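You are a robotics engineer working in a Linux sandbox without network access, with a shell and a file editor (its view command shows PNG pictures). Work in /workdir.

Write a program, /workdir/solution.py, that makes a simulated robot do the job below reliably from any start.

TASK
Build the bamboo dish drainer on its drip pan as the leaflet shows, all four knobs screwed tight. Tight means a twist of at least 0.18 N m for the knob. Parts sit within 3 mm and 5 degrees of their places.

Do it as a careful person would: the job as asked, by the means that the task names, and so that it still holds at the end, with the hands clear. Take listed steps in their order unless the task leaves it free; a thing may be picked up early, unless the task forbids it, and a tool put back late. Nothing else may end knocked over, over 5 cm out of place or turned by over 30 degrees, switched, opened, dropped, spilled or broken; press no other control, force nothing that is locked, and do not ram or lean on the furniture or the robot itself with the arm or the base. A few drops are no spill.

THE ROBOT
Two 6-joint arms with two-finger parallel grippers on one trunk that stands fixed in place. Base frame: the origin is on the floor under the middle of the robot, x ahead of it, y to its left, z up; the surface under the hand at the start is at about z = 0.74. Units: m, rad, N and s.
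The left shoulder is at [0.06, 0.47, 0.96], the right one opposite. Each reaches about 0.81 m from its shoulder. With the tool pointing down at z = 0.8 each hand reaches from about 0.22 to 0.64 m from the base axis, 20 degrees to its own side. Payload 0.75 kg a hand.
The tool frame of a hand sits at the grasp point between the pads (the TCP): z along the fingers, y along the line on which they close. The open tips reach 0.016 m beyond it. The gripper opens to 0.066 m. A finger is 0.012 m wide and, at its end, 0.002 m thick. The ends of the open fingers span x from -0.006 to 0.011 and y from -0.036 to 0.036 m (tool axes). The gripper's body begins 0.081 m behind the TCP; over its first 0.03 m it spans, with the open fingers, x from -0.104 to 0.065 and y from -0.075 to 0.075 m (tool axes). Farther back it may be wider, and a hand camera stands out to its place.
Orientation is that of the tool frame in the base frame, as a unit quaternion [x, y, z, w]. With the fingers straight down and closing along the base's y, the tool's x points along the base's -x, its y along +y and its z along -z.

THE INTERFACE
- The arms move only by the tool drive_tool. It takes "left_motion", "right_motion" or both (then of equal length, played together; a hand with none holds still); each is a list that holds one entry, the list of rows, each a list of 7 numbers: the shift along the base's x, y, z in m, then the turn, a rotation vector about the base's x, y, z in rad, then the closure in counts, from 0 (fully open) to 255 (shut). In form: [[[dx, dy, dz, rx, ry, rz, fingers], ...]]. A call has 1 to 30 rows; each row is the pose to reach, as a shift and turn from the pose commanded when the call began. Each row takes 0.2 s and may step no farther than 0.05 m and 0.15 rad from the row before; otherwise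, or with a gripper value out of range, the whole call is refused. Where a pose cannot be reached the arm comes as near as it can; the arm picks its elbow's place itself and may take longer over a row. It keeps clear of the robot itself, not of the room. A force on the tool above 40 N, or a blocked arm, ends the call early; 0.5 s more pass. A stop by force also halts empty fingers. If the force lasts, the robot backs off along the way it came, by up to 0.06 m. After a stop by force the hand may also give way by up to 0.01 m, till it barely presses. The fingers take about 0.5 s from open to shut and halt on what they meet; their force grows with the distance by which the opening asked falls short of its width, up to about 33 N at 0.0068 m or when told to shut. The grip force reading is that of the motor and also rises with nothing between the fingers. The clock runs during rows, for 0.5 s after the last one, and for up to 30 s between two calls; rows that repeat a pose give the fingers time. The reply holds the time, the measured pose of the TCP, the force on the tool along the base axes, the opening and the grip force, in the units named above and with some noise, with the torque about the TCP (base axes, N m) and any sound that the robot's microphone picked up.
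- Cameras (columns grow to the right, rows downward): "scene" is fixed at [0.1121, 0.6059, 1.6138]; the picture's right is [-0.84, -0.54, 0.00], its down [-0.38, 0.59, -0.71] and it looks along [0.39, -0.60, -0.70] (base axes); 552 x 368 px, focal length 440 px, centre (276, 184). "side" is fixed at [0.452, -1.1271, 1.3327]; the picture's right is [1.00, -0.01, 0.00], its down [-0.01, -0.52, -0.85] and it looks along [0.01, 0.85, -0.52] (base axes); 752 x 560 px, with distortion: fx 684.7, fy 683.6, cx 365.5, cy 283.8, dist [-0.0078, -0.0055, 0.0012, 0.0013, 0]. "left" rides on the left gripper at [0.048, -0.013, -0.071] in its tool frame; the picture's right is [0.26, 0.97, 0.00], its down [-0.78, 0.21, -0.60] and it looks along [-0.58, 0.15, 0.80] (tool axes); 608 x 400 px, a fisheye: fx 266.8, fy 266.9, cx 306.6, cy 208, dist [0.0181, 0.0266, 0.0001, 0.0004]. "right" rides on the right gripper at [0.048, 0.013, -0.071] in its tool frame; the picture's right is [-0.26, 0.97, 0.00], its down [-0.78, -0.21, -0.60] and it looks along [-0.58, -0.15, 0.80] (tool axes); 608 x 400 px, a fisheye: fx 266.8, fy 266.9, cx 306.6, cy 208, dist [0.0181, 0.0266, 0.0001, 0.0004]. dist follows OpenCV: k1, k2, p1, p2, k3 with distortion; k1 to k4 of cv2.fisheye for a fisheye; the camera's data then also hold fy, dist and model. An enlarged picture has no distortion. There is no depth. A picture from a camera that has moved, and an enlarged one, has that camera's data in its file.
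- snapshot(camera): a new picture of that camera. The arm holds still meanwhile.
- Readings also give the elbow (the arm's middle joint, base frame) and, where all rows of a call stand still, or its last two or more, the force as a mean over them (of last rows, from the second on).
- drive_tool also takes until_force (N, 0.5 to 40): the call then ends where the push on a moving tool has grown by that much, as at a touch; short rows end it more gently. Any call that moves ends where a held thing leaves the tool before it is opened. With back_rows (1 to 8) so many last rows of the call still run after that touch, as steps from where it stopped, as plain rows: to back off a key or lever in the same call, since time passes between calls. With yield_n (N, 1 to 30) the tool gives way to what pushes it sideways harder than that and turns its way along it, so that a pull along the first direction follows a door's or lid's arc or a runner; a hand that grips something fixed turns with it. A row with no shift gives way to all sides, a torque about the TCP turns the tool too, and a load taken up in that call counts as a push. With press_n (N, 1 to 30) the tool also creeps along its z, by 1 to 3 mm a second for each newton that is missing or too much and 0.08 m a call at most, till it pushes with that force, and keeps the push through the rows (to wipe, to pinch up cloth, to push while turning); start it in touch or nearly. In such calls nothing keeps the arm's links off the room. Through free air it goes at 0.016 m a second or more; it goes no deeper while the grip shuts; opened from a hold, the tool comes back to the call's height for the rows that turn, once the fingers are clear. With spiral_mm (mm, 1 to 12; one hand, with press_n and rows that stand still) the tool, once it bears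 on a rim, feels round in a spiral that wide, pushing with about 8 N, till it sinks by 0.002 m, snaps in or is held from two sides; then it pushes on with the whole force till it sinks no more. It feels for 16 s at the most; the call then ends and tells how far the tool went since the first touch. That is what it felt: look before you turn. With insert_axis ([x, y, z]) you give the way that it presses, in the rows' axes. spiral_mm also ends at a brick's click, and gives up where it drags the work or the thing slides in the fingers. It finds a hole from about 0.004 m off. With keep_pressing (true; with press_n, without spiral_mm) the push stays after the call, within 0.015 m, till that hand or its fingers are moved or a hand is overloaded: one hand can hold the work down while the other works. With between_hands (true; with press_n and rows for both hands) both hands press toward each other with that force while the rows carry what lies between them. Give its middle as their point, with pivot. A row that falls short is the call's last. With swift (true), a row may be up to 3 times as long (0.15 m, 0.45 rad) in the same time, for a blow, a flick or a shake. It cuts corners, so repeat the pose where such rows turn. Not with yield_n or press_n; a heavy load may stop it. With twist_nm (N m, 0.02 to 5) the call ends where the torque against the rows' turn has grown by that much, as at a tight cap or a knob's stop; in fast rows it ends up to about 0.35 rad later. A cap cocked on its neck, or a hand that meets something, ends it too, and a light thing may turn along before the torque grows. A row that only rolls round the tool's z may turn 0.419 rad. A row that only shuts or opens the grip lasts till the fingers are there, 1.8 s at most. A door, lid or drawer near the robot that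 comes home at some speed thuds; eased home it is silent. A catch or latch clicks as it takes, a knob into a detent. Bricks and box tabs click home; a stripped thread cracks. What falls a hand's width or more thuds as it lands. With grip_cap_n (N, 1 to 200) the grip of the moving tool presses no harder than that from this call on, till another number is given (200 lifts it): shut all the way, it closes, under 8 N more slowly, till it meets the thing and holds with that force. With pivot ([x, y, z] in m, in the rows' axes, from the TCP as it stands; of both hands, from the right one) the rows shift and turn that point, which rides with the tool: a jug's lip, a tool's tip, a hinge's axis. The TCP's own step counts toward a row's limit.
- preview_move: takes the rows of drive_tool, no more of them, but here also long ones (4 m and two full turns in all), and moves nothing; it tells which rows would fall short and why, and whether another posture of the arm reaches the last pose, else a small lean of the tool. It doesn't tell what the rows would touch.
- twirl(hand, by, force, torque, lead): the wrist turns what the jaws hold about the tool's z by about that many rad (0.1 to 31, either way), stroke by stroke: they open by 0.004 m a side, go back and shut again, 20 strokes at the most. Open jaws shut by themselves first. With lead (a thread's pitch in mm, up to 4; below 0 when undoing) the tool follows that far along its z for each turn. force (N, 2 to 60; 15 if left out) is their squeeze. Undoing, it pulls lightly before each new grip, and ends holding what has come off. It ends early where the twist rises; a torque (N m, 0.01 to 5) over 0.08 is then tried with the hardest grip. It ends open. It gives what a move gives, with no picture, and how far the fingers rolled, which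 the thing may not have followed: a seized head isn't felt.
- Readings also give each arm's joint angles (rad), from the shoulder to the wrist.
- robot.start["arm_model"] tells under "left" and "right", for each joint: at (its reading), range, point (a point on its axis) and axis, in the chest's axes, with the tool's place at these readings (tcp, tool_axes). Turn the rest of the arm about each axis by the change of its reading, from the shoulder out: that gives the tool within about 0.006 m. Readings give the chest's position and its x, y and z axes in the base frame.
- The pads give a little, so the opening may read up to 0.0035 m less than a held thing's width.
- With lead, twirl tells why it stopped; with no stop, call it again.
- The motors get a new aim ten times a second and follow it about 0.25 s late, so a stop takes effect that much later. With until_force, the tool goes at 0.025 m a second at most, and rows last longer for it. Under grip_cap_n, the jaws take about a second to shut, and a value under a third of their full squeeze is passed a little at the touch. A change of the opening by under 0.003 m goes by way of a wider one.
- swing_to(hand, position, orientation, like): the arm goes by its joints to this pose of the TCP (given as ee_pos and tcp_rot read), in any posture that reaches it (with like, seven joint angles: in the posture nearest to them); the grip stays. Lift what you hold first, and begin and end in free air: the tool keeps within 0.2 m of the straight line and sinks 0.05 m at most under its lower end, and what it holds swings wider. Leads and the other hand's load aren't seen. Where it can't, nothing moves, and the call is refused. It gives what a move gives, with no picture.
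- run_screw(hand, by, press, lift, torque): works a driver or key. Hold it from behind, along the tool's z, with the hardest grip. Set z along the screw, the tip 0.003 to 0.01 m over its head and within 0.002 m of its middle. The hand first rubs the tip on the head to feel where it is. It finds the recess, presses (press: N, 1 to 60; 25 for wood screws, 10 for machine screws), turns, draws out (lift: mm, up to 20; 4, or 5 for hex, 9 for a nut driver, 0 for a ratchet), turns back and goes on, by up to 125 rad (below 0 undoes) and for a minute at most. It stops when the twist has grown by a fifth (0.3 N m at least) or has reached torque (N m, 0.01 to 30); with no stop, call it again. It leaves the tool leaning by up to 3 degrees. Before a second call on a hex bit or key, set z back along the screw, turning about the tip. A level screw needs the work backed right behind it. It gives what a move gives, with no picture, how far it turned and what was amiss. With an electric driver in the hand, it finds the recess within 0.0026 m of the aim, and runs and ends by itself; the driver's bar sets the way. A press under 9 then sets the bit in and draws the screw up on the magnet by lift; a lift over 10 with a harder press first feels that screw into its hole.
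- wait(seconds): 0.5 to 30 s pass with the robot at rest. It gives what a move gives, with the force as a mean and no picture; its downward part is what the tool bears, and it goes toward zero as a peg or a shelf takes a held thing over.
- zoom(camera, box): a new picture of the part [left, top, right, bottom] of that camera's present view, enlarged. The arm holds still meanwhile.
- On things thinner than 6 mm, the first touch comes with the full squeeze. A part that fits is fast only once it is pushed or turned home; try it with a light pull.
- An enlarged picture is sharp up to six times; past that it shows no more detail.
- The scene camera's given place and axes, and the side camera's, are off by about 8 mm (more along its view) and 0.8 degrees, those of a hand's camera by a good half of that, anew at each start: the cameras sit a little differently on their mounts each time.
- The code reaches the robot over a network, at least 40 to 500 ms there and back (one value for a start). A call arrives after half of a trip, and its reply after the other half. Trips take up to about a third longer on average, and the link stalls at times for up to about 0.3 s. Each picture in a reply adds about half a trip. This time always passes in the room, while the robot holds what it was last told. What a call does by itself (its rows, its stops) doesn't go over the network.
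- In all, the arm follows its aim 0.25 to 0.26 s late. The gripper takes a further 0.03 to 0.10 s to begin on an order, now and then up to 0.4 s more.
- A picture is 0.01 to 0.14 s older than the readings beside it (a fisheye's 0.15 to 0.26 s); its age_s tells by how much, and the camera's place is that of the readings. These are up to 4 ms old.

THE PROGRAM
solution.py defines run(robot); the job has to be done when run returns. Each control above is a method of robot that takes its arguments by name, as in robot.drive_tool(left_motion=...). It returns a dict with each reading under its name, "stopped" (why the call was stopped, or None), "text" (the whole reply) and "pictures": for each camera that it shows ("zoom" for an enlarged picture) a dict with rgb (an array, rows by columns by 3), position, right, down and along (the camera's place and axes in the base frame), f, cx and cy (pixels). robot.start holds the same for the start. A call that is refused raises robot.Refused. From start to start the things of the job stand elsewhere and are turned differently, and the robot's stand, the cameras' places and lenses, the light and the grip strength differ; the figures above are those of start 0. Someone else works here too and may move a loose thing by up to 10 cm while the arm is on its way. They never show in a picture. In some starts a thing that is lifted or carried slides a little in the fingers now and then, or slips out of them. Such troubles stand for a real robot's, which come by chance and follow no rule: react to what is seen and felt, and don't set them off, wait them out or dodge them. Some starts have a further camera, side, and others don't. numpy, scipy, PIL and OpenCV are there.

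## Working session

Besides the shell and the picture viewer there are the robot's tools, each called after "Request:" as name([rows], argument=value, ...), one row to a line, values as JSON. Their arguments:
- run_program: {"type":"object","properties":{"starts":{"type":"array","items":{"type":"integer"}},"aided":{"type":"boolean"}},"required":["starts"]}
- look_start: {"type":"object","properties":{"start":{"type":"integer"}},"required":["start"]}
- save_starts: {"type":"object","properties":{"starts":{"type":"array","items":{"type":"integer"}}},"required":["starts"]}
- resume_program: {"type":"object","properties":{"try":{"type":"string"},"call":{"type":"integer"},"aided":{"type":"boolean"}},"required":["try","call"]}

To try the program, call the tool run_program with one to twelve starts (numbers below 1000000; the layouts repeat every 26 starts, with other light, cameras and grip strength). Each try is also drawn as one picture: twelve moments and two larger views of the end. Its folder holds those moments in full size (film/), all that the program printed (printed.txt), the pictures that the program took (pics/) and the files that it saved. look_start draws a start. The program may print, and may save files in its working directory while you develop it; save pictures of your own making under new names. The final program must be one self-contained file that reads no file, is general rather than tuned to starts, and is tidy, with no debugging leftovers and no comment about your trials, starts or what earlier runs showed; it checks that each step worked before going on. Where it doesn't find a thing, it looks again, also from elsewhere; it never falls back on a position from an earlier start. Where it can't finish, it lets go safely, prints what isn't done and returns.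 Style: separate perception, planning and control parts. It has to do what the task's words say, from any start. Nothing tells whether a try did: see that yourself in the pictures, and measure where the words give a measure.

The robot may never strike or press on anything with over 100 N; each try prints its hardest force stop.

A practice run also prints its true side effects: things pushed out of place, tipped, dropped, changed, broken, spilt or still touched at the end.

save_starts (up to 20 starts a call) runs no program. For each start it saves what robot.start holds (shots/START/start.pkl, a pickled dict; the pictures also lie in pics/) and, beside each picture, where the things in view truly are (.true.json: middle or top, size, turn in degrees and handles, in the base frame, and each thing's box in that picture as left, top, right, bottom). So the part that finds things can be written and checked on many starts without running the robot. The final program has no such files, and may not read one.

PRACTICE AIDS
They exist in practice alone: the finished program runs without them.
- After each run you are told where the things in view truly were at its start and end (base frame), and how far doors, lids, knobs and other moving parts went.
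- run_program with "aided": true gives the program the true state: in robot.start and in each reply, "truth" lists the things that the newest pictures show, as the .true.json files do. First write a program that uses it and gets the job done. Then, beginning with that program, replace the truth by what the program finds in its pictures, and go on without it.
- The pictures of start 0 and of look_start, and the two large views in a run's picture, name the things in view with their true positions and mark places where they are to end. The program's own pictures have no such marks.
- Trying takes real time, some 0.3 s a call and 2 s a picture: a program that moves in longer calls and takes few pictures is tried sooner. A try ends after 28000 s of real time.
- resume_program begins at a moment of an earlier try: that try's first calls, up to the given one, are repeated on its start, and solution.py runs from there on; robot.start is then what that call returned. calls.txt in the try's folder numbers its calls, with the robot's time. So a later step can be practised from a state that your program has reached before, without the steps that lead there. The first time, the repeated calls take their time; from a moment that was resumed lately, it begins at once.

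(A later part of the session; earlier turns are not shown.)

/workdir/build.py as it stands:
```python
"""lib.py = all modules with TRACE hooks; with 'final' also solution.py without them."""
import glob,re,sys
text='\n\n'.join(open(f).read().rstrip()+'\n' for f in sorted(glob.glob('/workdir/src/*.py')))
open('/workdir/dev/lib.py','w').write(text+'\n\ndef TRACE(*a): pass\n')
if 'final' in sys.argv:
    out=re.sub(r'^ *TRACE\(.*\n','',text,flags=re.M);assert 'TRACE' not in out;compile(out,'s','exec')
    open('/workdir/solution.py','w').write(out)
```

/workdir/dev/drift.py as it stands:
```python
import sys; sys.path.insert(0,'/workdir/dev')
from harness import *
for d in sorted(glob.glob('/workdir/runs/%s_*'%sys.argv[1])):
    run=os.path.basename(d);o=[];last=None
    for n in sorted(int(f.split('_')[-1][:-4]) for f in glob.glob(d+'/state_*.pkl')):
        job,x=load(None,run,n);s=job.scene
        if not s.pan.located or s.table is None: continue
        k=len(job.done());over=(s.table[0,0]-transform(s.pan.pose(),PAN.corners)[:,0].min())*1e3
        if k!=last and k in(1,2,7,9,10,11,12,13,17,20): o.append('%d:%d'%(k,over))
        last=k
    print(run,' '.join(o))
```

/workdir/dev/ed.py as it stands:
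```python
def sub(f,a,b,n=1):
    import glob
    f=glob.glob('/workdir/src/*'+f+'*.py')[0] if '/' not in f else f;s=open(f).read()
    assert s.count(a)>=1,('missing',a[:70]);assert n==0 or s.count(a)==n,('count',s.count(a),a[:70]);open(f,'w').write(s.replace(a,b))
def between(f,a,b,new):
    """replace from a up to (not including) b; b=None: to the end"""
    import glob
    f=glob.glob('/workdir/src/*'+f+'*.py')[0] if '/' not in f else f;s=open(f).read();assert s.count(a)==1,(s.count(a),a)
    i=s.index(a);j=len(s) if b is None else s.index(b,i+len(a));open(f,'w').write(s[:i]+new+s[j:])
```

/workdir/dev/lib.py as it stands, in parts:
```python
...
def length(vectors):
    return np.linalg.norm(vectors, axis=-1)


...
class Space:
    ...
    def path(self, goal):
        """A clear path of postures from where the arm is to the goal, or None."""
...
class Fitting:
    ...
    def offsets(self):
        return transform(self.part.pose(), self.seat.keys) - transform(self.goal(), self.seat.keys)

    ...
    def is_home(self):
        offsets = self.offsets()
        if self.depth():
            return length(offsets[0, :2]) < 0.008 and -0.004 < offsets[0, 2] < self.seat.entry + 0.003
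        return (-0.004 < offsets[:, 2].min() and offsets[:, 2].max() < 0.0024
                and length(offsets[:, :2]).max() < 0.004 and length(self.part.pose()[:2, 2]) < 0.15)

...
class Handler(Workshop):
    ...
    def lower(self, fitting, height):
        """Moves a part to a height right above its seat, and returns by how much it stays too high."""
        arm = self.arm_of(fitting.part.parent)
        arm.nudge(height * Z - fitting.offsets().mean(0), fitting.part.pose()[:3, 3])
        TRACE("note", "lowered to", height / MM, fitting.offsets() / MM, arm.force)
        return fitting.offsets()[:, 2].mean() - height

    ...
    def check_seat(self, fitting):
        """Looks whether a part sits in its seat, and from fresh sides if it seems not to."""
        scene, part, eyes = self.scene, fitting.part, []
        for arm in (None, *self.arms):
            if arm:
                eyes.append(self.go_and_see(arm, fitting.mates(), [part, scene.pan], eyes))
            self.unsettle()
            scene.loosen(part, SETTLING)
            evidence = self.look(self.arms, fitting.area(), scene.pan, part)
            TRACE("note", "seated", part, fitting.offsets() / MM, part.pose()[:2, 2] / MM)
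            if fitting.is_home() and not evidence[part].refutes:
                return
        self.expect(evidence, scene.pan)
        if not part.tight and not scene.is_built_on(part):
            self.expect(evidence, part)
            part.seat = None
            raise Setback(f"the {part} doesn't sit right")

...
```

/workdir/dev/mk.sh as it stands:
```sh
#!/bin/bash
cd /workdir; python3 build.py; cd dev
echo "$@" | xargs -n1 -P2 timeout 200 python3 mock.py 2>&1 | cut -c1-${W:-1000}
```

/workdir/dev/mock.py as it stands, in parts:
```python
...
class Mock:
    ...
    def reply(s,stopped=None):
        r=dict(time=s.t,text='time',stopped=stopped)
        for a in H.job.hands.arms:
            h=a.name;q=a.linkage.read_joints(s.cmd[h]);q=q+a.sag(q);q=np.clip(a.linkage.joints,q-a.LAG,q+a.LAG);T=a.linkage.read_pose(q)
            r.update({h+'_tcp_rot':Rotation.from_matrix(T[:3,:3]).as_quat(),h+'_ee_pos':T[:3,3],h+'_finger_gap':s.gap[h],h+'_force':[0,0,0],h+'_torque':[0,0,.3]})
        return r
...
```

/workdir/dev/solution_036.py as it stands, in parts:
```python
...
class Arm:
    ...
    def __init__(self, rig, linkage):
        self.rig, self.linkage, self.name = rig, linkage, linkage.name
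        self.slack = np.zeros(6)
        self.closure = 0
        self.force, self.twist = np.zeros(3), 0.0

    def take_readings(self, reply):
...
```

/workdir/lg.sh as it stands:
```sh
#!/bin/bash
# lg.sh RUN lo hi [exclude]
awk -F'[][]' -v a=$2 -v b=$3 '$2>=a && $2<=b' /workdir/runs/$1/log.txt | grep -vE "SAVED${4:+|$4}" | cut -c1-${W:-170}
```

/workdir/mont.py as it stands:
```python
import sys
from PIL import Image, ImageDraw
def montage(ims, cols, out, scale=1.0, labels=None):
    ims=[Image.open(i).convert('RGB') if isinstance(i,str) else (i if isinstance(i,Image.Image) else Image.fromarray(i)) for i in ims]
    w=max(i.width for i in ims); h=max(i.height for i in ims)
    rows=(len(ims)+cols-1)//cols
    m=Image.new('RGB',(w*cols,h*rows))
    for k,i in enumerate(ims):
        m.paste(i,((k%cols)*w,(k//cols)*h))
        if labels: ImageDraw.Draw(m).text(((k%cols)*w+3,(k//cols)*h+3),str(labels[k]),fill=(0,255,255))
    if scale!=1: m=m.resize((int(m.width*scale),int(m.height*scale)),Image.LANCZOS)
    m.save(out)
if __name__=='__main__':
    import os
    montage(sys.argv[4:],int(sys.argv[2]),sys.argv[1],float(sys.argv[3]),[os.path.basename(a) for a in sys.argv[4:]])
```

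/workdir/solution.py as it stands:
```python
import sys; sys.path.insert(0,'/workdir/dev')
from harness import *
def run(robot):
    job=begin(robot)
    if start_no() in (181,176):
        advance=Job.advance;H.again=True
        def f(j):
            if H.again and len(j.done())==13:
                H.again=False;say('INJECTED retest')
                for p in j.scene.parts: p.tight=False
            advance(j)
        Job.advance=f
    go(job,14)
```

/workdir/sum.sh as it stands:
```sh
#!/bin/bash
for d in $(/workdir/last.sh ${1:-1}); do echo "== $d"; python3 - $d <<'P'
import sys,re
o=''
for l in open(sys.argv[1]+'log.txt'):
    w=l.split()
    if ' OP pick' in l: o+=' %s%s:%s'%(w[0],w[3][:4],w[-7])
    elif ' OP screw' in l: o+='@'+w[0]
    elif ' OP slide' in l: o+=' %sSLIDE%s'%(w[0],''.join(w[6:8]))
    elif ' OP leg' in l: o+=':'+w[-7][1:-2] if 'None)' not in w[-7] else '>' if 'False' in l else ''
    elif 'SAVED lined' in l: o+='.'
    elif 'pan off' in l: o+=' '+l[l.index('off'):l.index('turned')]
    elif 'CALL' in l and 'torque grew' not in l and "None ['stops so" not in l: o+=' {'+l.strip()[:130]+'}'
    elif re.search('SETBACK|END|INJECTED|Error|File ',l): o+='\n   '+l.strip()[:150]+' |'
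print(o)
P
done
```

```bash
cd /workdir && cat > /tmp/e6.py <<'EOF'
import sys; sys.path.insert(0,'/workdir/dev')
from ed import *
sub('f_grasps','length(offsets[0, :2]) < 0.008','length(offsets[0, :2]) < 0.005')
sub('i_handling','''        scene, part, eyes = self.scene, fitting.part, []
        for arm in (None''','''        scene, part, eyes, is_refuted = self.scene, fitting.part, [], False
        for arm in (None''')
sub('i_handling','''            if fitting.is_home() and not evidence[part].refutes:
''','''            is_refuted = evidence[part].refutes or (is_refuted and not evidence[part].confirms)
            if fitting.is_home() and not is_refuted:
''')
EOF
python3 /tmp/e6.py && python3 build.py; ./sum.sh 12 | grep -o "SLIDE[^ ]* off \[[^]]*\]\|^== .*" | tr '\n' ' ' | sed 's/== runs/\n/g' | cut -c1-330; echo; python3 dev/drift.py 041;  ./lg.sh 041_start181 400 460 "lead|recapture|hunt|lowered" | cut -c1-170 | head -40
```

```text
== /workdir/runs/041_start176/ SLIDE('R115/20','(0.42,-0.00,-89)') off [0.4 2.9 0.0 -0.2 0.0 -11.1] SLIDE('R2/0','(0.42,-0.02,-92)') off [-3.2 3.6 0.0 -0.1 0.2 10.9] == /workdir/runs/041_start181/ SLIDE('R113/20','(0.37,-0.05,-91)') off [-6.1 2.7 0.0 -0.1 0.1 5.7] SLIDE('R2/0','(0.37,-0.05,-88)') off [-1.2 1.6 0.0 -0.2 0.2 16.3]

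041_start176 1:1 2:3 7:2 9:2 10:2 11:18 12:17 13:24 10:24 11:24 12:24 13:24 17:4 20:4
041_start181 1:7 2:7 7:9 9:8 10:12 11:15 12:14 13:13 10:14 11:15 12:15 13:15 17:6 20:6
041_start208 1:10 2:10 7:10 9:-1 10:-1 11:3 12:2 13:10 17:9 20:9
041_start210 1:2 2:2 7:2 9:1 10:0 11:0 12:1 13:0 17:0 20:1
041_start213 1:5 2:10 7:10 9:0 10:3 11:10 12:12 13:-2 17:-1 20:-2
041_start215 1:2 2:2 7:6 9:5 10:7 11:12 12:17 13:5 17:5 20:5
041_start216 1:1 2:1 7:5 9:4 10:7 11:11 12:14 13:11 17:1 20:3
041_start218 1:0 2:8 7:6 9:5 10:6 11:5 12:10 13:11 17:6 20:6
041_start219 1:1 2:0 7:1 9:1 10:4 11:7 12:8 13:9 17:10 20:9
041_start222 1:4 2:7 7:4 9:4 10:4 11:6 12:11 13:6 17:6 20:6
041_start223 1:-2 2:-3 7:-2 9:-2 10:-2 11:-4 12:-1 13:-1 17:0 20:-1
041_start224 1:4 2:2 7:4 9:4 10:4 11:9 12:13 13:7 17:7 20:7
[403]    look pa:104/39 ra:395/79 fr:101/97 fr:39/83 sl:66/100 sl:254/88 sl:241/94 sl:174/95 sl:74/100
[403]    sighted: in hand [-0.3 0.0 -0.3 2.9 -19.7 -1.3] doubt 0.46 off [0.1 0.9 24.7 1.5 0.9 24.8]
[407]    look pa:49/0 ra:380/80 fr:24/6e12 sl:70/100 sl:202/90 sl:206/93 sl:154/97 sl:101/100
[407]    sighted: in hand [-0.4 0.2 -0.5 -7.7 2.7 -0.5] doubt 0.39 off [-0.7 -2.4 37.5 -1.1 -2.5 34.4]
[412]    look pa:147/56 ra:382/78 fr:44/100 fr:51/95 sl:28/97 sl:263/98 sl:263/91 sl:249/81 sl:215/80
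[412]    sighted: in hand [0.6 -0.4 0.6 16.6 6.2 0.2] doubt 0.56 off [1.2 -1.1 36.9 0.6 -1.1 39.9]
[425]    look pa:129/61 ra:281/82 fr:47/100 fr:35/84 sl:100/100 sl:218/95 sl:220/90 sl:204/76 sl:184/74
[425]    sighted: in hand [1.0 -0.2 -1.3 9.2 87.3 -0.3] doubt 0.79 off [0.5 1.6 0.5 1.5 0.3 25.4]
[430]    look pa:22/0 ra:317/73 fr:12/54e45 fr:45/37e23 sl:12/23e32 sl:134/91 sl:137/83 sl:119/87 sl:98/100
[430]    sighted: in hand [-0.2 0.2 -0.4 -3.7 3.0 0.3] doubt 0.35 off [-0.1 -1.7 38.8 -0.0 -1.7 36.8]
[434]    look pa:68/39 bl:15/93 ra:358/83 fr:88/98 fr:46/76e39 sl:85/92 sl:278/83 sl:264/93 sl:218/87 sl:117/100
[434]    sighted: in hand [0.2 0.1 0.5 -3.5 8.5 -1.4] doubt 0.39 off [-0.3 -1.9 34.9 -0.0 -2.0 36.3]
[441]    look pa:73/34 ra:362/79 fr:86/94 fr:45/87 sl:100/99 sl:277/80 sl:266/95 sl:213/89 sl:102/100
[441]    sighted: in hand [-0.3 0.1 -0.7 0.8 -26.4 0.4] doubt 0.39 off [0.6 1.7 25.0 0.5 1.7 24.6]
[441] SETBACK the three-peg rail doesn't go in
[443] OP leg three-peg rail (0.28,-0.04,88) ('(0.28,-0.04,88)', 0, None) t 731 real 1247 cpu 113
[446]    look pa:75/36 bl:17/100 ra:358/85 fr:94/98 fr:42/82 sl:91/90 sl:292/98 sl:269/92 sl:227/85 sl:122/99 pe:15/90
[446]    sighted: in hand [0.0 0.1 -0.0 -1.9 11.7 1.3] doubt 0.41 off [1.5 0.2 44.7 1.2 0.2 47.2]
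[450]    look pa:24/0 ra:314/86 fr:45/33e26 sl:14/45e45 sl:136/86 sl:136/80 sl:122/89 sl:103/100
[450]    sighted: in hand [-0.1 0.0 -0.2 -12.3 -0.3 0.0] doubt 0.35 off [-0.8 -1.1 38.4 -0.9 -1.1 39.5]
[454]    look pa:68/51 bl:13/92 ra:356/83 fr:84/95 fr:40/95 sl:91/88 sl:277/95 sl:264/93 sl:214/87 sl:121/100
[454]    sighted: in hand [-0.0 -0.0 0.4 2.6 -1.0 -2.0] doubt 0.37 off [0.2 1.5 37.0 -0.1 1.5 37.3]
```

```bash
cd /workdir && cat build.py; python3 build.py final; wc -l solution.py; grep -n "TRACE\|\.force\b" solution.py; python3 - <<'EOF'
import ast,collections,re
s=open('/workdir/solution.py').read();t=ast.parse(s)
c=collections.Counter(re.findall(r'[A-Za-z_]\w*',s))
defs=set()
for n in ast.walk(t):
    if isinstance(n,(ast.FunctionDef,ast.ClassDef)): defs.add(n.name)
    if isinstance(n,ast.Name) and isinstance(n.ctx,ast.Store): defs.add(n.id)
    if isinstance(n,ast.Attribute) and isinstance(n.ctx,ast.Store): defs.add(n.attr)
loads={n.id for n in ast.walk(t) if isinstance(n,ast.Name) and isinstance(n.ctx,ast.Load)}|{n.attr for n in ast.walk(t) if isinstance(n,ast.Attribute) and isinstance(n.ctx,ast.Load)}
print('unused',defs-loads)
for f in ast.walk(t):
    if isinstance(f,ast.FunctionDef):
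        st={n.id for n in ast.walk(f) if isinstance(n,ast.Name) and isinstance(n.ctx,ast.Store)}|{a.arg for a in f.args.args}
        ld={n.id for n in ast.walk(f) if isinstance(n,ast.Name) and isinstance(n.ctx,ast.Load)}
        if st-ld-{'_'}: print(f.name,st-ld-{'_'})
print('longest',sorted(map(len,s.split('\n')))[-5:])
EOF
sed -n 1,40p solution.py; cd dev;  W=90 timeout 500 ./mk.sh 6 3 13 5| tail -8
```

```text
"""lib.py = all modules with TRACE hooks; with 'final' also solution.py without them."""
import glob,re,sys
text='\n\n'.join(open(f).read().rstrip()+'\n' for f in sorted(glob.glob('/workdir/src/*.py')))
open('/workdir/dev/lib.py','w').write(text+'\n\ndef TRACE(*a): pass\n')
if 'final' in sys.argv:
    out=re.sub(r'^ *TRACE\(.*\n','',text,flags=re.M);assert 'TRACE' not in out;compile(out,'s','exec')
    open('/workdir/solution.py','w').write(out)
2896 solution.py
2072:        self.force, self.twist = np.zeros(3), 0.0
2079:        self.force, self.twist = np.array(reply[self.name + "_force"]), -tool[:3, 2] @ reply[self.name + "_torque"]
unused {'__init__', '_', '__str__', 'aligning', 'run', 'force'}
lose {'self'}
relative_twists {'self'}
longest [128, 130, 130, 130, 131]
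"""Builds the bamboo dish drainer on its drip pan with a two-armed robot.

The file has these parts: geometry, the kit, the robot's kinematics, perception
(pictures to poses), planning (poses to grasps and places), control (the arms) and the job.
Lengths are in metres, angles in radians, poses are 4 x 4 matrices.
"""
import itertools
import time
from collections import Counter
from contextlib import suppress
from dataclasses import astuple, dataclass
from functools import cached_property

import cv2
import numpy as np
from scipy.spatial import ConvexHull
from scipy.spatial.distance import cdist
from scipy.spatial.transform import Rotation

# ======================================================================================
# Geometry
# ======================================================================================

X, Y, Z = np.eye(3)
MM = 0.001
TABLE = 0.74


def rotation(vector):
    return Rotation.from_rotvec(np.reshape(vector, (-1, 3))).as_matrix().reshape(np.shape(vector) + (3,))


def rotation_vector(matrix):
    return Rotation.from_matrix(matrix).as_rotvec()


def length(vectors):
    return np.linalg.norm(vectors, axis=-1)


3 calls 498 pics 228 t 997 cpu 61 DONE  slat:L2/12>(0.52,0.28,-179) knob:R1/0>(0.57,-0.39,
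6 calls 491 pics 228 t 943 cpu 71 DONE  knob:R1/0>(0.40,-0.26,7) knob:L2/0>(0.38,0.26,80) 
5 calls 522 pics 235 t 1079 cpu 57 DONE  thre:R2/0>(0.46,-0.59,153) slat:L2/12>(0.44,0.38,
13 calls 483 pics 225 t 956 cpu 77 DONE  knob:L2/0>(0.37,0.27,96) knob:R2/0>(0.38,-0.33,-1
```

```bash
cd /workdir && grep -n -A6 "def aligning" src/a_geometry.py; grep -ln aligning dev/*.py; python3 - <<'EOF'
import sys,re,glob; sys.path.insert(0,'/workdir/dev')
from ed import *
s=open('/workdir/src/a_geometry.py').read()
s=re.sub(r'def aligning\(.*?\n\n\n','',s,flags=re.S,count=1);open('/workdir/src/a_geometry.py','w').write(s)
sub('g_control','''        self.closure = 0
        self.force, self.twist = np.zeros(3), 0.0
''','''        self.closure, self.twist = 0, 0.0
''')
sub('g_control','''        self.force, self.twist = np.array(reply[self.name + "_force"]), -tool''','''        self.twist = -tool''')
sub('g_control',' self.force,','')
sub('i_handling',', arm.force','',0)
EOF
python3 build.py final && cp solution.py dev/solution_042.py && cp -r src /tmp/src_042 && diff dev/solution_036.py solution.py | grep -c '^[<>]'; cd dev;  W=90 timeout 500 ./mk.sh 6 3 | tail -8
```

```text
112:def aligning(source, target):
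113-    """The least rotation that turns one direction into another."""
114-    return Rotation.align_vectors([target], [source])[0].as_matrix()
115-
116-
117-class Solid:
118-    """A convex solid of one material, given by its corners in millimetres."""
dev/lib.py
dev/solution_036.py
117
6 calls 491 pics 228 t 943 cpu 52 DONE  knob:R1/0>(0.40,-0.26,7) knob:L2/0>(0.38,0.26,80) 
3 calls 498 pics 228 t 997 cpu 55 DONE  slat:L2/12>(0.52,0.28,-179) knob:R1/0>(0.57,-0.39,
```

```bash
cd /workdir && diff solution.py dev/solution_042.py && wc solution.py && ls runs | tail -3 && ps aux | grep -c python
```

```text
  2890  16351 143332 solution.py
041_start222
041_start223
041_start224
2
```

Request:
run_program(starts=[261,263,264,266,269,272,273,277,278,279,281,284])

```text
start 261: the program ran to its end; ended at 1940 s after 1134 calls; force stops 0; side effects: none; picture: runs/042_start261/film.png
truly, at the start (base frame, m): drip pan middle [0.582, -0.189, 0.753], turned -93.0 degrees; end frame middle [0.573, -0.437, 0.75], turned -86.0 degrees; end frame middle [0.645, -0.607, 0.75], turned -76.0 degrees; slat middle [0.559, -0.012, 0.748], turned 2.0 degrees; slat middle [0.523, 0.024, 0.748], turned 2.0 degrees; slat middle [0.55, 0.062, 0.748], turned 0.0 degrees; slat middle [0.671, 0.139, 0.748], turned -9.0 degrees; slat middle [0.597, 0.267, 0.748], turned -11.0 degrees; four-peg rail middle [0.563, 0.198, 0.747], turned -1.0 degrees; long peg middle [0.396, -0.376, 0.803], turned -82.0 degrees; long peg middle [0.402, -0.418, 0.803], turned -82.0 degrees; long peg middle [0.407, -0.459, 0.803], turned -82.0 degrees; long peg middle [0.413, -0.501, 0.803], turned -82.0 degrees; three-peg rail middle [0.403, -0.199, 0.747], turned -94.0 degrees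; short peg middle [0.357, -0.403, 0.786], turned -82.0 degrees; short peg middle [0.363, -0.444, 0.786], turned -82.0 degrees
truly, at the end (base frame, m): drip pan middle [0.417, -0.02, 0.753], turned -91.0 degrees; end frame middle [0.414, -0.134, 0.8], turned 88.0 degrees; end frame middle [0.421, 0.095, 0.8], turned 89.0 degrees; slat middle [0.357, -0.018, 0.793], turned -91.0 degrees; slat middle [0.387, -0.019, 0.793], turned -92.0 degrees; slat middle [0.447, -0.02, 0.793], turned -92.0 degrees; slat middle [0.477, -0.021, 0.793], turned -91.0 degrees; slat middle [0.417, -0.02, 0.793], turned -92.0 degrees; four-peg rail middle [0.502, -0.023, 0.839], turned -92.0 degrees; long peg middle [0.505, 0.056, 0.889], turned -136.0 degrees; long peg middle [0.499, -0.101, 0.889], turned -159.0 degrees; long peg middle [0.502, -0.048, 0.889], turned -158.0 degrees; long peg middle [0.503, 0.004, 0.889], turned -112.0 degrees; three-peg rail middle [0.333, -0.017, 0.839], turned -92.0 degrees; short peg middle [0.333, -0.017, 0.872], turned 88.0 degrees; short peg middle [0.335, 0.048, 0.872], turned -137.0 degrees
The drainer is built and its four knobs are tight.

start 263: the program ran to its end; ended at 1947 s after 1209 calls; force stops 0; side effects: none; picture: runs/042_start263/film.png
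truly, at the start (base frame, m): drip pan middle [0.561, -0.089, 0.753], turned -87.0 degrees; end frame middle [0.595, -0.334, 0.75], turned -81.0 degrees; end frame middle [0.613, -0.491, 0.75], turned -86.0 degrees; slat middle [0.536, 0.083, 0.748], turned 1.0 degrees; slat middle [0.582, 0.122, 0.748], turned 3.0 degrees; slat middle [0.55, 0.162, 0.748], turned 0.0 degrees; slat middle [0.629, 0.207, 0.748], turned -3.0 degrees; slat middle [0.55, 0.246, 0.748], turned 0.0 degrees; four-peg rail middle [0.611, 0.433, 0.747], turned 178.0 degrees; long peg middle [0.419, -0.317, 0.803], turned -77.0 degrees; long peg middle [0.428, -0.358, 0.803], turned -77.0 degrees; long peg middle [0.438, -0.399, 0.803], turned -77.0 degrees; long peg middle [0.447, -0.44, 0.803], turned -77.0 degrees; three-peg rail middle [0.398, -0.085, 0.747], turned -90.0 degrees; short peg middle [0.383, -0.347, 0.786], turned -77.0 degrees; short peg middle [0.392, -0.388, 0.786], turned -77.0 degrees
truly, at the end (base frame, m): drip pan middle [0.417, -0.007, 0.753], turned -89.0 degrees; end frame middle [0.415, 0.108, 0.8], turned 91.0 degrees; end frame middle [0.419, -0.122, 0.8], turned 91.0 degrees; slat middle [0.357, -0.007, 0.793], turned -89.0 degrees; slat middle [0.417, -0.006, 0.793], turned -89.0 degrees; slat middle [0.387, -0.007, 0.793], turned -89.0 degrees; slat middle [0.477, -0.005, 0.793], turned -89.0 degrees; slat middle [0.447, -0.006, 0.793], turned -89.0 degrees; four-peg rail middle [0.502, -0.005, 0.839], turned 91.0 degrees; long peg middle [0.503, -0.083, 0.889], turned -157.0 degrees; long peg middle [0.502, -0.031, 0.889], turned -134.0 degrees; long peg middle [0.501, 0.021, 0.889], turned 46.0 degrees; long peg middle [0.5, 0.073, 0.889], turned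 -111.0 degrees; three-peg rail middle [0.332, -0.007, 0.839], turned 91.0 degrees; short peg middle [0.332, -0.008, 0.872], turned 90.0 degrees; short peg middle [0.332, 0.058, 0.872], turned -134.0 degrees
The drainer is built and its four knobs are tight.

start 264: the program ran to its end; ended at 1890 s after 1076 calls; force stops 0; side effects: none; picture: runs/042_start264/film.png
truly, at the start (base frame, m): drip pan middle [0.596, -0.213, 0.753], turned -91.0 degrees; end frame middle [0.598, -0.435, 0.75], turned -94.0 degrees; end frame middle [0.598, -0.607, 0.75], turned -115.0 degrees; slat middle [0.59, -0.037, 0.748], turned -179.0 degrees; slat middle [0.529, 0.012, 0.748], turned -1.0 degrees; slat middle [0.503, 0.059, 0.748], turned 1.0 degrees; slat middle [0.546, 0.097, 0.748], turned 2.0 degrees; slat middle [0.55, 0.146, 0.748], turned 3.0 degrees; four-peg rail middle [0.642, 0.268, 0.747], turned 146.0 degrees; long peg middle [0.447, -0.433, 0.803], turned -96.0 degrees; long peg middle [0.442, -0.475, 0.803], turned -96.0 degrees; long peg middle [0.438, -0.517, 0.803], turned -96.0 degrees; long peg middle [0.434, -0.559, 0.803], turned -96.0 degrees; three-peg rail middle [0.409, -0.148, 0.747], turned -96.0 degrees; short peg middle [0.403, -0.45, 0.786], turned -96.0 degrees; short peg middle [0.399, -0.492, 0.786], turned -96.0 degrees
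truly, at the end (base frame, m): drip pan middle [0.415, -0.011, 0.753], turned -92.0 degrees; end frame middle [0.418, 0.103, 0.8], turned 89.0 degrees; end frame middle [0.412, -0.126, 0.8], turned 89.0 degrees; slat middle [0.475, -0.013, 0.793], turned -91.0 degrees; slat middle [0.445, -0.012, 0.793], turned -91.0 degrees; slat middle [0.355, -0.01, 0.793], turned -91.0 degrees; slat middle [0.415, -0.011, 0.793], turned -91.0 degrees; slat middle [0.385, -0.011, 0.793], turned -92.0 degrees; four-peg rail middle [0.5, -0.013, 0.839], turned 88.0 degrees; long peg middle [0.502, 0.065, 0.889], turned 20.0 degrees; long peg middle [0.497, -0.091, 0.889], turned -159.0 degrees; long peg middle [0.499, -0.039, 0.889], turned 66.0 degrees; long peg middle [0.5, 0.013, 0.889], turned 35.0 degrees; three-peg rail middle [0.33, -0.009, 0.839], turned 88.0 degrees; short peg middle [0.328, -0.074, 0.872], turned 89.0 degrees; short peg middle [0.332, 0.056, 0.872], turned 69.0 degrees
The drainer is built and its four knobs are tight.

start 266: the program ran to its end; ended at 1814 s after 1114 calls; force stops 0; side effects: none; picture: runs/042_start266/film.png
truly, at the start (base frame, m): drip pan middle [0.579, -0.094, 0.753], turned -96.0 degrees; end frame middle [0.575, -0.327, 0.75], turned -96.0 degrees; end frame middle [0.628, -0.517, 0.75], turned -60.0 degrees; slat middle [0.565, 0.083, 0.748], turned -1.0 degrees; slat middle [0.573, 0.121, 0.748], turned 1.0 degrees; slat middle [0.573, 0.166, 0.748], turned -175.0 degrees; slat middle [0.596, 0.212, 0.748], turned -2.0 degrees; slat middle [0.579, 0.249, 0.748], turned 1.0 degrees; four-peg rail middle [0.489, 0.37, 0.747], turned -27.0 degrees; long peg middle [0.429, -0.344, 0.803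], turned -89.0 degrees; long peg middle [0.43, -0.386, 0.803], turned -89.0 degrees; long peg middle [0.43, -0.428, 0.803], turned -89.0 degrees; long peg middle [0.431, -0.47, 0.803], turned -89.0 degrees; three-peg rail middle [0.423, -0.098, 0.747], turned -87.0 degrees; short peg middle [0.387, -0.365, 0.786], turned -89.0 degrees; short peg middle [0.388, -0.407, 0.786], turned -89.0 degrees
truly, at the end (base frame, m): drip pan middle [0.419, -0.018, 0.753], turned -87.0 degrees; end frame middle [0.426, -0.133, 0.8], turned 93.0 degrees; end frame middle [0.412, 0.096, 0.8], turned -87.0 degrees; slat middle [0.359, -0.022, 0.793], turned -86.0 degrees; slat middle [0.479, -0.015, 0.793], turned -87.0 degrees; slat middle [0.389, -0.02, 0.793], turned 94.0 degrees; slat middle [0.449, -0.016, 0.793], turned -87.0 degrees; slat middle [0.419, -0.018, 0.793], turned -87.0 degrees; four-peg rail middle [0.503, -0.013, 0.839], turned 93.0 degrees; long peg middle [0.504, -0.039, 0.889], turned 26.0 degrees; long peg middle [0.498, 0.065, 0.889], turned -128.0 degrees; long peg middle [0.507, -0.091, 0.889], turned -154.0 degrees; long peg middle [0.501, 0.013, 0.889], turned -131.0 degrees; three-peg rail middle [0.335, -0.023, 0.839], turned 93.0 degrees; short peg middle [0.338, -0.088, 0.872], turned 172.0 degrees; short peg middle [0.335, -0.023, 0.872], turned 93.0 degrees
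The drainer is built and its four knobs are tight.

start 269: the program ran to its end; ended at 1762 s after 1083 calls; force stops 0; side effects: none; picture: runs/042_start269/film.png
truly, at the start (base frame, m): drip pan middle [0.558, 0.006, 0.753], turned -89.0 degrees; end frame middle [0.6, -0.245, 0.75], turned -91.0 degrees; end frame middle [0.592, -0.412, 0.75], turned -117.0 degrees; slat middle [0.593, 0.179, 0.748], turned -4.0 degrees; slat middle [0.644, 0.24, 0.748], turned 4.0 degrees; slat middle [0.346, 0.401, 0.748], turned -84.0 degrees; slat middle [0.517, 0.291, 0.748], turned -3.0 degrees; slat middle [0.53, 0.343, 0.748], turned -6.0 degrees; four-peg rail middle [0.551, 0.402, 0.747], turned -1.0 degrees; long peg middle [0.408, -0.21, 0.803], turned -86.0 degrees; long peg middle [0.411, -0.252, 0.803], turned -86.0 degrees; long peg middle [0.414, -0.293, 0.803], turned -86.0 degrees; long peg middle [0.417, -0.335, 0.803], turned -86.0 degrees; three-peg rail middle [0.392, -0.025, 0.747], turned -93.0 degrees; short peg middle [0.368, -0.234, 0.786], turned -86.0 degrees; short peg middle [0.371, -0.276, 0.786], turned -86.0 degrees
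truly, at the end (base frame, m): drip pan middle [0.426, -0.02, 0.753], turned -94.0 degrees; end frame middle [0.434, 0.094, 0.8], turned 86.0 degrees; end frame middle [0.418, -0.136, 0.8], turned 86.0 degrees; slat middle [0.456, -0.023, 0.793], turned -94.0 degrees; slat middle [0.485, -0.025, 0.793], turned -94.0 degrees; slat middle [0.426, -0.021, 0.793], turned 86.0 degrees; slat middle [0.396, -0.019, 0.793], turned 86.0 degrees; slat middle [0.366, -0.016, 0.793], turned 86.0 degrees; four-peg rail middle [0.51, -0.026, 0.839], turned 86.0 degrees; long peg middle [0.516, 0.051, 0.889], turned -160.0 degrees; long peg middle [0.512, 0.0, 0.889], turned -160.0 degrees; long peg middle [0.505, -0.104, 0.889], turned 176.0 degrees; long peg middle [0.509, -0.052, 0.889], turned -162.0 degrees; three-peg rail middle [0.341, -0.014, 0.839], turned -94.0 degrees; short peg middle [0.337, -0.079, 0.872], turned 40.0 degrees; short peg middle [0.341, -0.015, 0.872], turned 86.0 degrees
The drainer is built and its four knobs are tight.

start 272: the program ran to its end; ended at 1762 s after 1053 calls; force stops 0; side effects: none; picture: runs/042_start272/film.png
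truly, at the start (base frame, m): drip pan middle [0.55, -0.215, 0.753], turned -88.0 degrees; end frame middle [0.595, -0.441, 0.75], turned -95.0 degrees; end frame middle [0.641, -0.625, 0.75], turned -106.0 degrees; slat middle [0.567, -0.038, 0.748], turned -3.0 degrees; slat middle [0.51, 0.006, 0.748], turned 3.0 degrees; slat middle [0.638, 0.194, 0.748], turned 171.0 degrees; slat middle [0.534, 0.112, 0.748], turned 1.0 degrees; slat middle [0.55, 0.146, 0.748], turned 0.0 degrees; four-peg rail middle [0.48, 0.307, 0.747], turned -7.0 degrees; long peg middle [0.44, -0.408, 0.803], turned -101.0 degrees; long peg middle [0.432, -0.449, 0.803], turned -101.0 degrees; long peg middle [0.424, -0.49, 0.803], turned -101.0 degrees; long peg middle [0.416, -0.531, 0.803], turned -101.0 degrees; three-peg rail middle [0.364, -0.17, 0.747], turned -80.0 degrees; short peg middle [0.394, -0.42, 0.786], turned -101.0 degrees; short peg middle [0.386, -0.462, 0.786], turned -101.0 degrees
truly, at the end (base frame, m): drip pan middle [0.418, -0.015, 0.753], turned -89.0 degrees; end frame middle [0.416, 0.1, 0.8], turned 91.0 degrees; end frame middle [0.42, -0.13, 0.8], turned 91.0 degrees; slat middle [0.388, -0.015, 0.793], turned 91.0 degrees; slat middle [0.358, -0.016, 0.793], turned 91.0 degrees; slat middle [0.478, -0.014, 0.793], turned 91.0 degrees; slat middle [0.418, -0.015, 0.793], turned -89.0 degrees; slat middle [0.448, -0.014, 0.793], turned -89.0 degrees; four-peg rail middle [0.503, -0.014, 0.839], turned 91.0 degrees; long peg middle [0.503, -0.04, 0.889], turned 45.0 degrees; long peg middle [0.502, 0.012, 0.889], turned 24.0 degrees; long peg middle [0.501, 0.064, 0.889], turned 24.0 degrees; long peg middle [0.504, -0.092, 0.889], turned -156.0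 degrees; three-peg rail middle [0.333, -0.017, 0.839], turned -89.0 degrees; short peg middle [0.334, -0.082, 0.872], turned 69.0 degrees; short peg middle [0.333, -0.017, 0.872], turned -179.0 degrees
The drainer is built and its four knobs are tight.

start 273: the program ran to its end; ended at 2687 s after 1407 calls; force stops 1, the hardest at 40 N; side effects: none; picture: runs/042_start273/film.png
truly, at the start (base frame, m): drip pan middle [0.532, -0.15, 0.753], turned -95.0 degrees; end frame middle [0.546, -0.396, 0.75], turned -90.0 degrees; end frame middle [0.601, -0.571, 0.75], turned -79.0 degrees; slat middle [0.506, 0.026, 0.748], turned 1.0 degrees; slat middle [0.519, 0.063, 0.748], turned -2.0 degrees; slat middle [0.461, 0.112, 0.748], turned -1.0 degrees; slat middle [0.52, 0.153, 0.748], turned -2.0 degrees; slat middle [0.509, 0.212, 0.748], turned -3.0 degrees; four-peg rail middle [0.542, 0.355, 0.747], turned 50.0 degrees; long peg middle [0.348, -0.404, 0.803], turned -94.0 degrees; long peg middle [0.345, -0.446, 0.803], turned -94.0 degrees; long peg middle [0.343, -0.488, 0.803], turned -94.0 degrees; long peg middle [0.34, -0.53, 0.803], turned -94.0 degrees; three-peg rail middle [0.362, -0.132, 0.747], turned -90.0 degrees; short peg middle [0.305, -0.423, 0.786], turned -94.0 degrees; short peg middle [0.302, -0.464, 0.786], turned -94.0 degrees
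truly, at the end (base frame, m): drip pan middle [0.405, -0.079, 0.753], turned -111.0 degrees; end frame middle [0.365, -0.186, 0.8], turned 69.0 degrees; end frame middle [0.446, 0.03, 0.8], turned 69.0 degrees; slat middle [0.378, -0.067, 0.793], turned -111.0 degrees; slat middle [0.434, -0.088, 0.793], turned 69.0 degrees; slat middle [0.35, -0.057, 0.793], turned -111.0 degrees; slat middle [0.461, -0.099, 0.793], turned -111.0 degrees; slat middle [0.405, -0.077, 0.793], turned -111.0 degrees; four-peg rail middle [0.484, -0.107, 0.839], turned -111.0 degrees; long peg middle [0.457, -0.18, 0.889], turned 159.0 degrees; long peg middle [0.493, -0.083, 0.889], turned 69.0 degrees; long peg middle [0.511, -0.034, 0.889], turned -178.0 degrees; long peg middle [0.475, -0.132, 0.889], turned 91.0 degrees; three-peg rail middle [0.327, -0.047, 0.839], turned -111.0 degrees; short peg middle [0.303, -0.108, 0.872], turned -156.0 degrees; short peg middle [0.349, 0.013, 0.872], turned -156.0 degrees
The drainer is built and its four knobs are tight.

start 277: the program ran to its end; ended at 1832 s after 1122 calls; force stops 0; side effects: none; picture: runs/042_start277/film.png
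truly, at the start (base frame, m): drip pan middle [0.571, -0.194, 0.753], turned -90.0 degrees; end frame middle [0.591, -0.414, 0.75], turned -89.0 degrees; end frame middle [0.696, -0.603, 0.75], turned -97.0 degrees; slat middle [0.544, -0.022, 0.748], turned 4.0 degrees; slat middle [0.556, 0.02, 0.748], turned 0.0 degrees; slat middle [0.591, 0.06, 0.748], turned -2.0 degrees; slat middle [0.511, 0.11, 0.748], turned -1.0 degrees; slat middle [0.55, 0.144, 0.748], turned 0.0 degrees; four-peg rail middle [0.539, 0.297, 0.747], turned 174.0 degrees; long peg middle [0.451, -0.422, 0.803], turned -92.0 degrees; long peg middle [0.449, -0.464, 0.803], turned -92.0 degrees; long peg middle [0.447, -0.506, 0.803], turned -92.0 degrees; long peg middle [0.445, -0.548, 0.803], turned -92.0 degrees; three-peg rail middle [0.421, -0.227, 0.747], turned -89.0 degrees; short peg middle [0.408, -0.441, 0.786], turned -92.0 degrees; short peg middle [0.406, -0.483, 0.786], turned -92.0 degrees
truly, at the end (base frame, m): drip pan middle [0.413, -0.014, 0.753], turned -89.0 degrees; end frame middle [0.411, 0.101, 0.8], turned 91.0 degrees; end frame middle [0.415, -0.13, 0.8], turned 91.0 degrees; slat middle [0.443, -0.014, 0.793], turned 91.0 degrees; slat middle [0.413, -0.014, 0.793], turned -89.0 degrees; slat middle [0.472, -0.013, 0.793], turned -89.0 degrees; slat middle [0.353, -0.015, 0.793], turned -89.0 degrees; slat middle [0.383, -0.015, 0.793], turned -89.0 degrees; four-peg rail middle [0.497, -0.013, 0.839], turned 91.0 degrees; long peg middle [0.495, 0.065, 0.889], turned -156.0 degrees; long peg middle [0.498, -0.09, 0.889], turned -157.0 degrees; long peg middle [0.497, -0.038, 0.889], turned 68.0 degrees; long peg middle [0.496, 0.013, 0.889], turned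 45.0 degrees; three-peg rail middle [0.328, -0.015, 0.839], turned -89.0 degrees; short peg middle [0.329, -0.08, 0.872], turned 91.0 degrees; short peg middle [0.327, 0.05, 0.872], turned 90.0 degrees
The drainer is built and its four knobs are tight.

start 278: the program ran to its end; ended at 2518 s after 1448 calls; force stops 0; side effects: none; picture: runs/042_start278/film.png
truly, at the start (base frame, m): drip pan middle [0.546, -0.16, 0.753], turned -90.0 degrees; end frame middle [0.584, -0.399, 0.75], turned -90.0 degrees; end frame middle [0.59, -0.568, 0.75], turned -79.0 degrees; slat middle [0.621, 0.029, 0.748], turned -4.0 degrees; slat middle [0.579, 0.072, 0.748], turned -1.0 degrees; slat middle [0.595, 0.114, 0.748], turned 4.0 degrees; slat middle [0.559, 0.163, 0.748], turned 1.0 degrees; slat middle [0.559, 0.211, 0.748], turned -6.0 degrees; four-peg rail middle [0.69, 0.317, 0.747], turned -7.0 degrees; long peg middle [0.441, -0.427, 0.803], turned -98.0 degrees; long peg middle [0.436, -0.468, 0.803], turned -98.0 degrees; long peg middle [0.43, -0.51, 0.803], turned -98.0 degrees; long peg middle [0.425, -0.552, 0.803], turned -98.0 degrees; three-peg rail middle [0.408, -0.15, 0.747], turned -90.0 degrees; short peg middle [0.397, -0.442, 0.786], turned -98.0 degrees; short peg middle [0.391, -0.484, 0.786], turned -98.0 degrees
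truly, at the end (base frame, m): drip pan middle [0.417, -0.013, 0.753], turned -89.0 degrees; end frame middle [0.416, 0.102, 0.8], turned 91.0 degrees; end frame middle [0.419, -0.128, 0.8], turned 90.0 degrees; slat middle [0.447, -0.012, 0.793], turned -89.0 degrees; slat middle [0.477, -0.013, 0.793], turned -89.0 degrees; slat middle [0.358, -0.014, 0.793], turned -89.0 degrees; slat middle [0.388, -0.014, 0.793], turned -89.0 degrees; slat middle [0.417, -0.013, 0.793], turned -89.0 degrees; four-peg rail middle [0.502, -0.013, 0.839], turned -89.0 degrees; long peg middle [0.502, 0.013, 0.889], turned 23.0 degrees; long peg middle [0.5, 0.065, 0.889], turned 23.0 degrees; long peg middle [0.502, -0.039, 0.889], turned 23.0 degrees; long peg middle [0.502, -0.091, 0.889], turned 69.0 degrees; three-peg rail middle [0.333, -0.014, 0.839], turned -90.0 degrees; short peg middle [0.334, -0.079, 0.872], turned 68.0 degrees; short peg middle [0.334, -0.014, 0.872], turned 90.0 degrees
The drainer is built and its four knobs are tight.

start 279: the program ran to its end; ended at 1886 s after 1111 calls; force stops 0; side effects: none; picture: runs/042_start279/film.png
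truly, at the start (base frame, m): drip pan middle [0.511, -0.111, 0.753], turned -95.0 degrees; end frame middle [0.549, -0.349, 0.75], turned -89.0 degrees; end frame middle [0.583, -0.522, 0.75], turned -113.0 degrees; slat middle [0.506, 0.069, 0.748], turned -4.0 degrees; slat middle [0.497, 0.127, 0.748], turned -3.0 degrees; slat middle [0.579, 0.175, 0.748], turned 179.0 degrees; slat middle [0.492, 0.213, 0.748], turned -1.0 degrees; slat middle [0.462, 0.273, 0.748], turned 0.0 degrees; four-peg rail middle [0.489, 0.306, 0.747], turned 0.0 degrees; long peg middle [0.359, -0.308, 0.803], turned -84.0 degrees; long peg middle [0.364, -0.35, 0.803], turned -84.0 degrees; long peg middle [0.368, -0.392, 0.803], turned -84.0 degrees; long peg middle [0.372, -0.434, 0.803], turned -84.0 degrees; three-peg rail middle [0.349, -0.096, 0.747], turned -85.0 degrees; short peg middle [0.32, -0.333, 0.786], turned -84.0 degrees; short peg middle [0.324, -0.375, 0.786], turned -84.0 degrees
truly, at the end (base frame, m): drip pan middle [0.369, -0.038, 0.753], turned -91.0 degrees; end frame middle [0.372, 0.077, 0.8], turned 89.0 degrees; end frame middle [0.366, -0.153, 0.8], turned 88.0 degrees; slat middle [0.399, -0.038, 0.793], turned -92.0 degrees; slat middle [0.429, -0.039, 0.793], turned -92.0 degrees; slat middle [0.369, -0.038, 0.793], turned 88.0 degrees; slat middle [0.309, -0.036, 0.793], turned -92.0 degrees; slat middle [0.339, -0.036, 0.793], turned 88.0 degrees; four-peg rail middle [0.453, -0.04, 0.839], turned 88.0 degrees; long peg middle [0.451, -0.118, 0.889], turned 156.0 degrees; long peg middle [0.452, -0.066, 0.889], turned 43.0 degrees; long peg middle [0.456, 0.038, 0.889], turned 43.0 degrees; long peg middle [0.454, -0.014, 0.889], turned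 59.0 degrees; three-peg rail middle [0.285, -0.035, 0.839], turned 88.0 degrees; short peg middle [0.283, -0.1, 0.872], turned 65.0 degrees; short peg middle [0.285, -0.035, 0.872], turned -159.0 degrees
The drainer is built and its four knobs are tight.

start 281: the program ran to its end; ended at 1807 s after 969 calls; force stops 0; side effects: none; picture: runs/042_start281/film.png
truly, at the start (base frame, m): drip pan middle [0.61, -0.116, 0.753], turned -87.0 degrees; end frame middle [0.59, -0.345, 0.75], turned -94.0 degrees; end frame middle [0.668, -0.521, 0.75], turned -112.0 degrees; slat middle [0.616, 0.069, 0.748], turned 4.0 degrees; slat middle [0.544, 0.121, 0.748], turned -1.0 degrees; slat middle [0.61, 0.159, 0.748], turned -3.0 degrees; slat middle [0.632, 0.208, 0.748], turned 176.0 degrees; slat middle [0.561, 0.36, 0.748], turned -160.0 degrees; four-peg rail middle [0.58, 0.263, 0.747], turned -2.0 degrees; long peg middle [0.417, -0.344, 0.803], turned -86.0 degrees; long peg middle [0.42, -0.386, 0.803], turned -86.0 degrees; long peg middle [0.423, -0.428, 0.803], turned -86.0 degrees; long peg middle [0.426, -0.469, 0.803], turned -86.0 degrees; three-peg rail middle [0.434, -0.163, 0.747], turned -88.0 degrees; short peg middle [0.376, -0.368, 0.786], turned -86.0 degrees; short peg middle [0.379, -0.41, 0.786], turned -86.0 degrees
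truly, at the end (base frame, m): drip pan middle [0.412, 0.002, 0.753], turned -90.0 degrees; end frame middle [0.411, 0.116, 0.8], turned 90.0 degrees; end frame middle [0.412, -0.113, 0.8], turned 90.0 degrees; slat middle [0.411, 0.002, 0.793], turned -90.0 degrees; slat middle [0.352, 0.002, 0.793], turned -90.0 degrees; slat middle [0.472, 0.002, 0.793], turned -90.0 degrees; slat middle [0.441, 0.002, 0.793], turned 90.0 degrees; slat middle [0.382, 0.002, 0.793], turned 90.0 degrees; four-peg rail middle [0.496, 0.002, 0.839], turned -90.0 degrees; long peg middle [0.496, 0.028, 0.889], turned 21.0 degrees; long peg middle [0.495, 0.08, 0.889], turned -5.0 degrees; long peg middle [0.496, -0.076, 0.889], turned -158.0 degrees; long peg middle [0.496, -0.024, 0.889], turned -135.0 degrees; three-peg rail middle [0.327, 0.001, 0.839], turned -90.0 degrees; short peg middle [0.328, -0.064, 0.872], turned 179.0 degrees; short peg middle [0.328, 0.066, 0.872], turned -136.0 degrees
The drainer is built and its four knobs are tight.

start 284: the program ran to its end; ended at 2317 s after 1160 calls; force stops 0; side effects: none; picture: runs/042_start284/film.png
truly, at the start (base frame, m): drip pan middle [0.63, -0.058, 0.753], turned -93.0 degrees; end frame middle [0.615, -0.283, 0.75], turned -89.0 degrees; end frame middle [0.713, -0.434, 0.75], turned -83.0 degrees; slat middle [0.612, 0.139, 0.748], turned -1.0 degrees; slat middle [0.619, 0.18, 0.748], turned -2.0 degrees; slat middle [0.605, 0.219, 0.748], turned 1.0 degrees; slat middle [0.666, 0.262, 0.748], turned 178.0 degrees; slat middle [0.594, 0.296, 0.748], turned -1.0 degrees; four-peg rail middle [0.598, 0.335, 0.747], turned -1.0 degrees; long peg middle [0.458, -0.255, 0.803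], turned -84.0 degrees; long peg middle [0.462, -0.296, 0.803], turned -84.0 degrees; long peg middle [0.466, -0.338, 0.803], turned -84.0 degrees; long peg middle [0.47, -0.38, 0.803], turned -84.0 degrees; three-peg rail middle [0.434, -0.019, 0.747], turned 110.0 degrees; short peg middle [0.418, -0.28, 0.786], turned -84.0 degrees; short peg middle [0.422, -0.321, 0.786], turned -84.0 degrees
truly, at the end (base frame, m): drip pan middle [0.484, 0.066, 0.753], turned -79.0 degrees; end frame middle [0.461, 0.179, 0.8], turned 101.0 degrees; end frame middle [0.507, -0.047, 0.8], turned 102.0 degrees; slat middle [0.542, 0.078, 0.793], turned -78.0 degrees; slat middle [0.454, 0.06, 0.793], turned -78.0 degrees; slat middle [0.425, 0.054, 0.793], turned -78.0 degrees; slat middle [0.483, 0.066, 0.793], turned 101.0 degrees; slat middle [0.513, 0.072, 0.793], turned -78.0 degrees; four-peg rail middle [0.566, 0.083, 0.839], turned -79.0 degrees; long peg middle [0.551, 0.159, 0.889], turned 179.0 degrees; long peg middle [0.582, 0.006, 0.889], turned -146.0 degrees; long peg middle [0.571, 0.057, 0.889], turned -144.0 degrees; long peg middle [0.561, 0.108, 0.889], turned -138.0 degrees; three-peg rail middle [0.4, 0.049, 0.839], turned -79.0 degrees; short peg middle [0.413, -0.014, 0.872], turned -168.0 degrees; short peg middle [0.4, 0.049, 0.872], turned 56.0 degrees
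The drainer is built and its four knobs are tight.
```

```bash
cd /workdir && cat ends.py && python3 ends.py 042 && ls runs/042_start273 && cat runs/042_start273/printed.txt
```

```text
import sys,glob,os
from mont import montage
from PIL import Image
ims=[];lab=[]
for d in sorted(glob.glob(f'runs/{sys.argv[1]}_*')):
    fs=sorted(glob.glob(d+'/pics/*_zoom.png'),key=lambda f:int(os.path.basename(f).split('_')[0]))
    for f in fs[-2:]: ims.append(Image.open(f).convert('RGB').resize((608,608)));lab.append(d.split('start')[1])
montage(ims[:12],4,'pics/m1.png',.62,lab[:12])
if ims[12:]: montage(ims[12:],4,'pics/m2.png',.62,lab[12:])
calls.txt
film
film.png
pics
printed.txt
solution.py
The drainer is built and its four knobs are tight.
```

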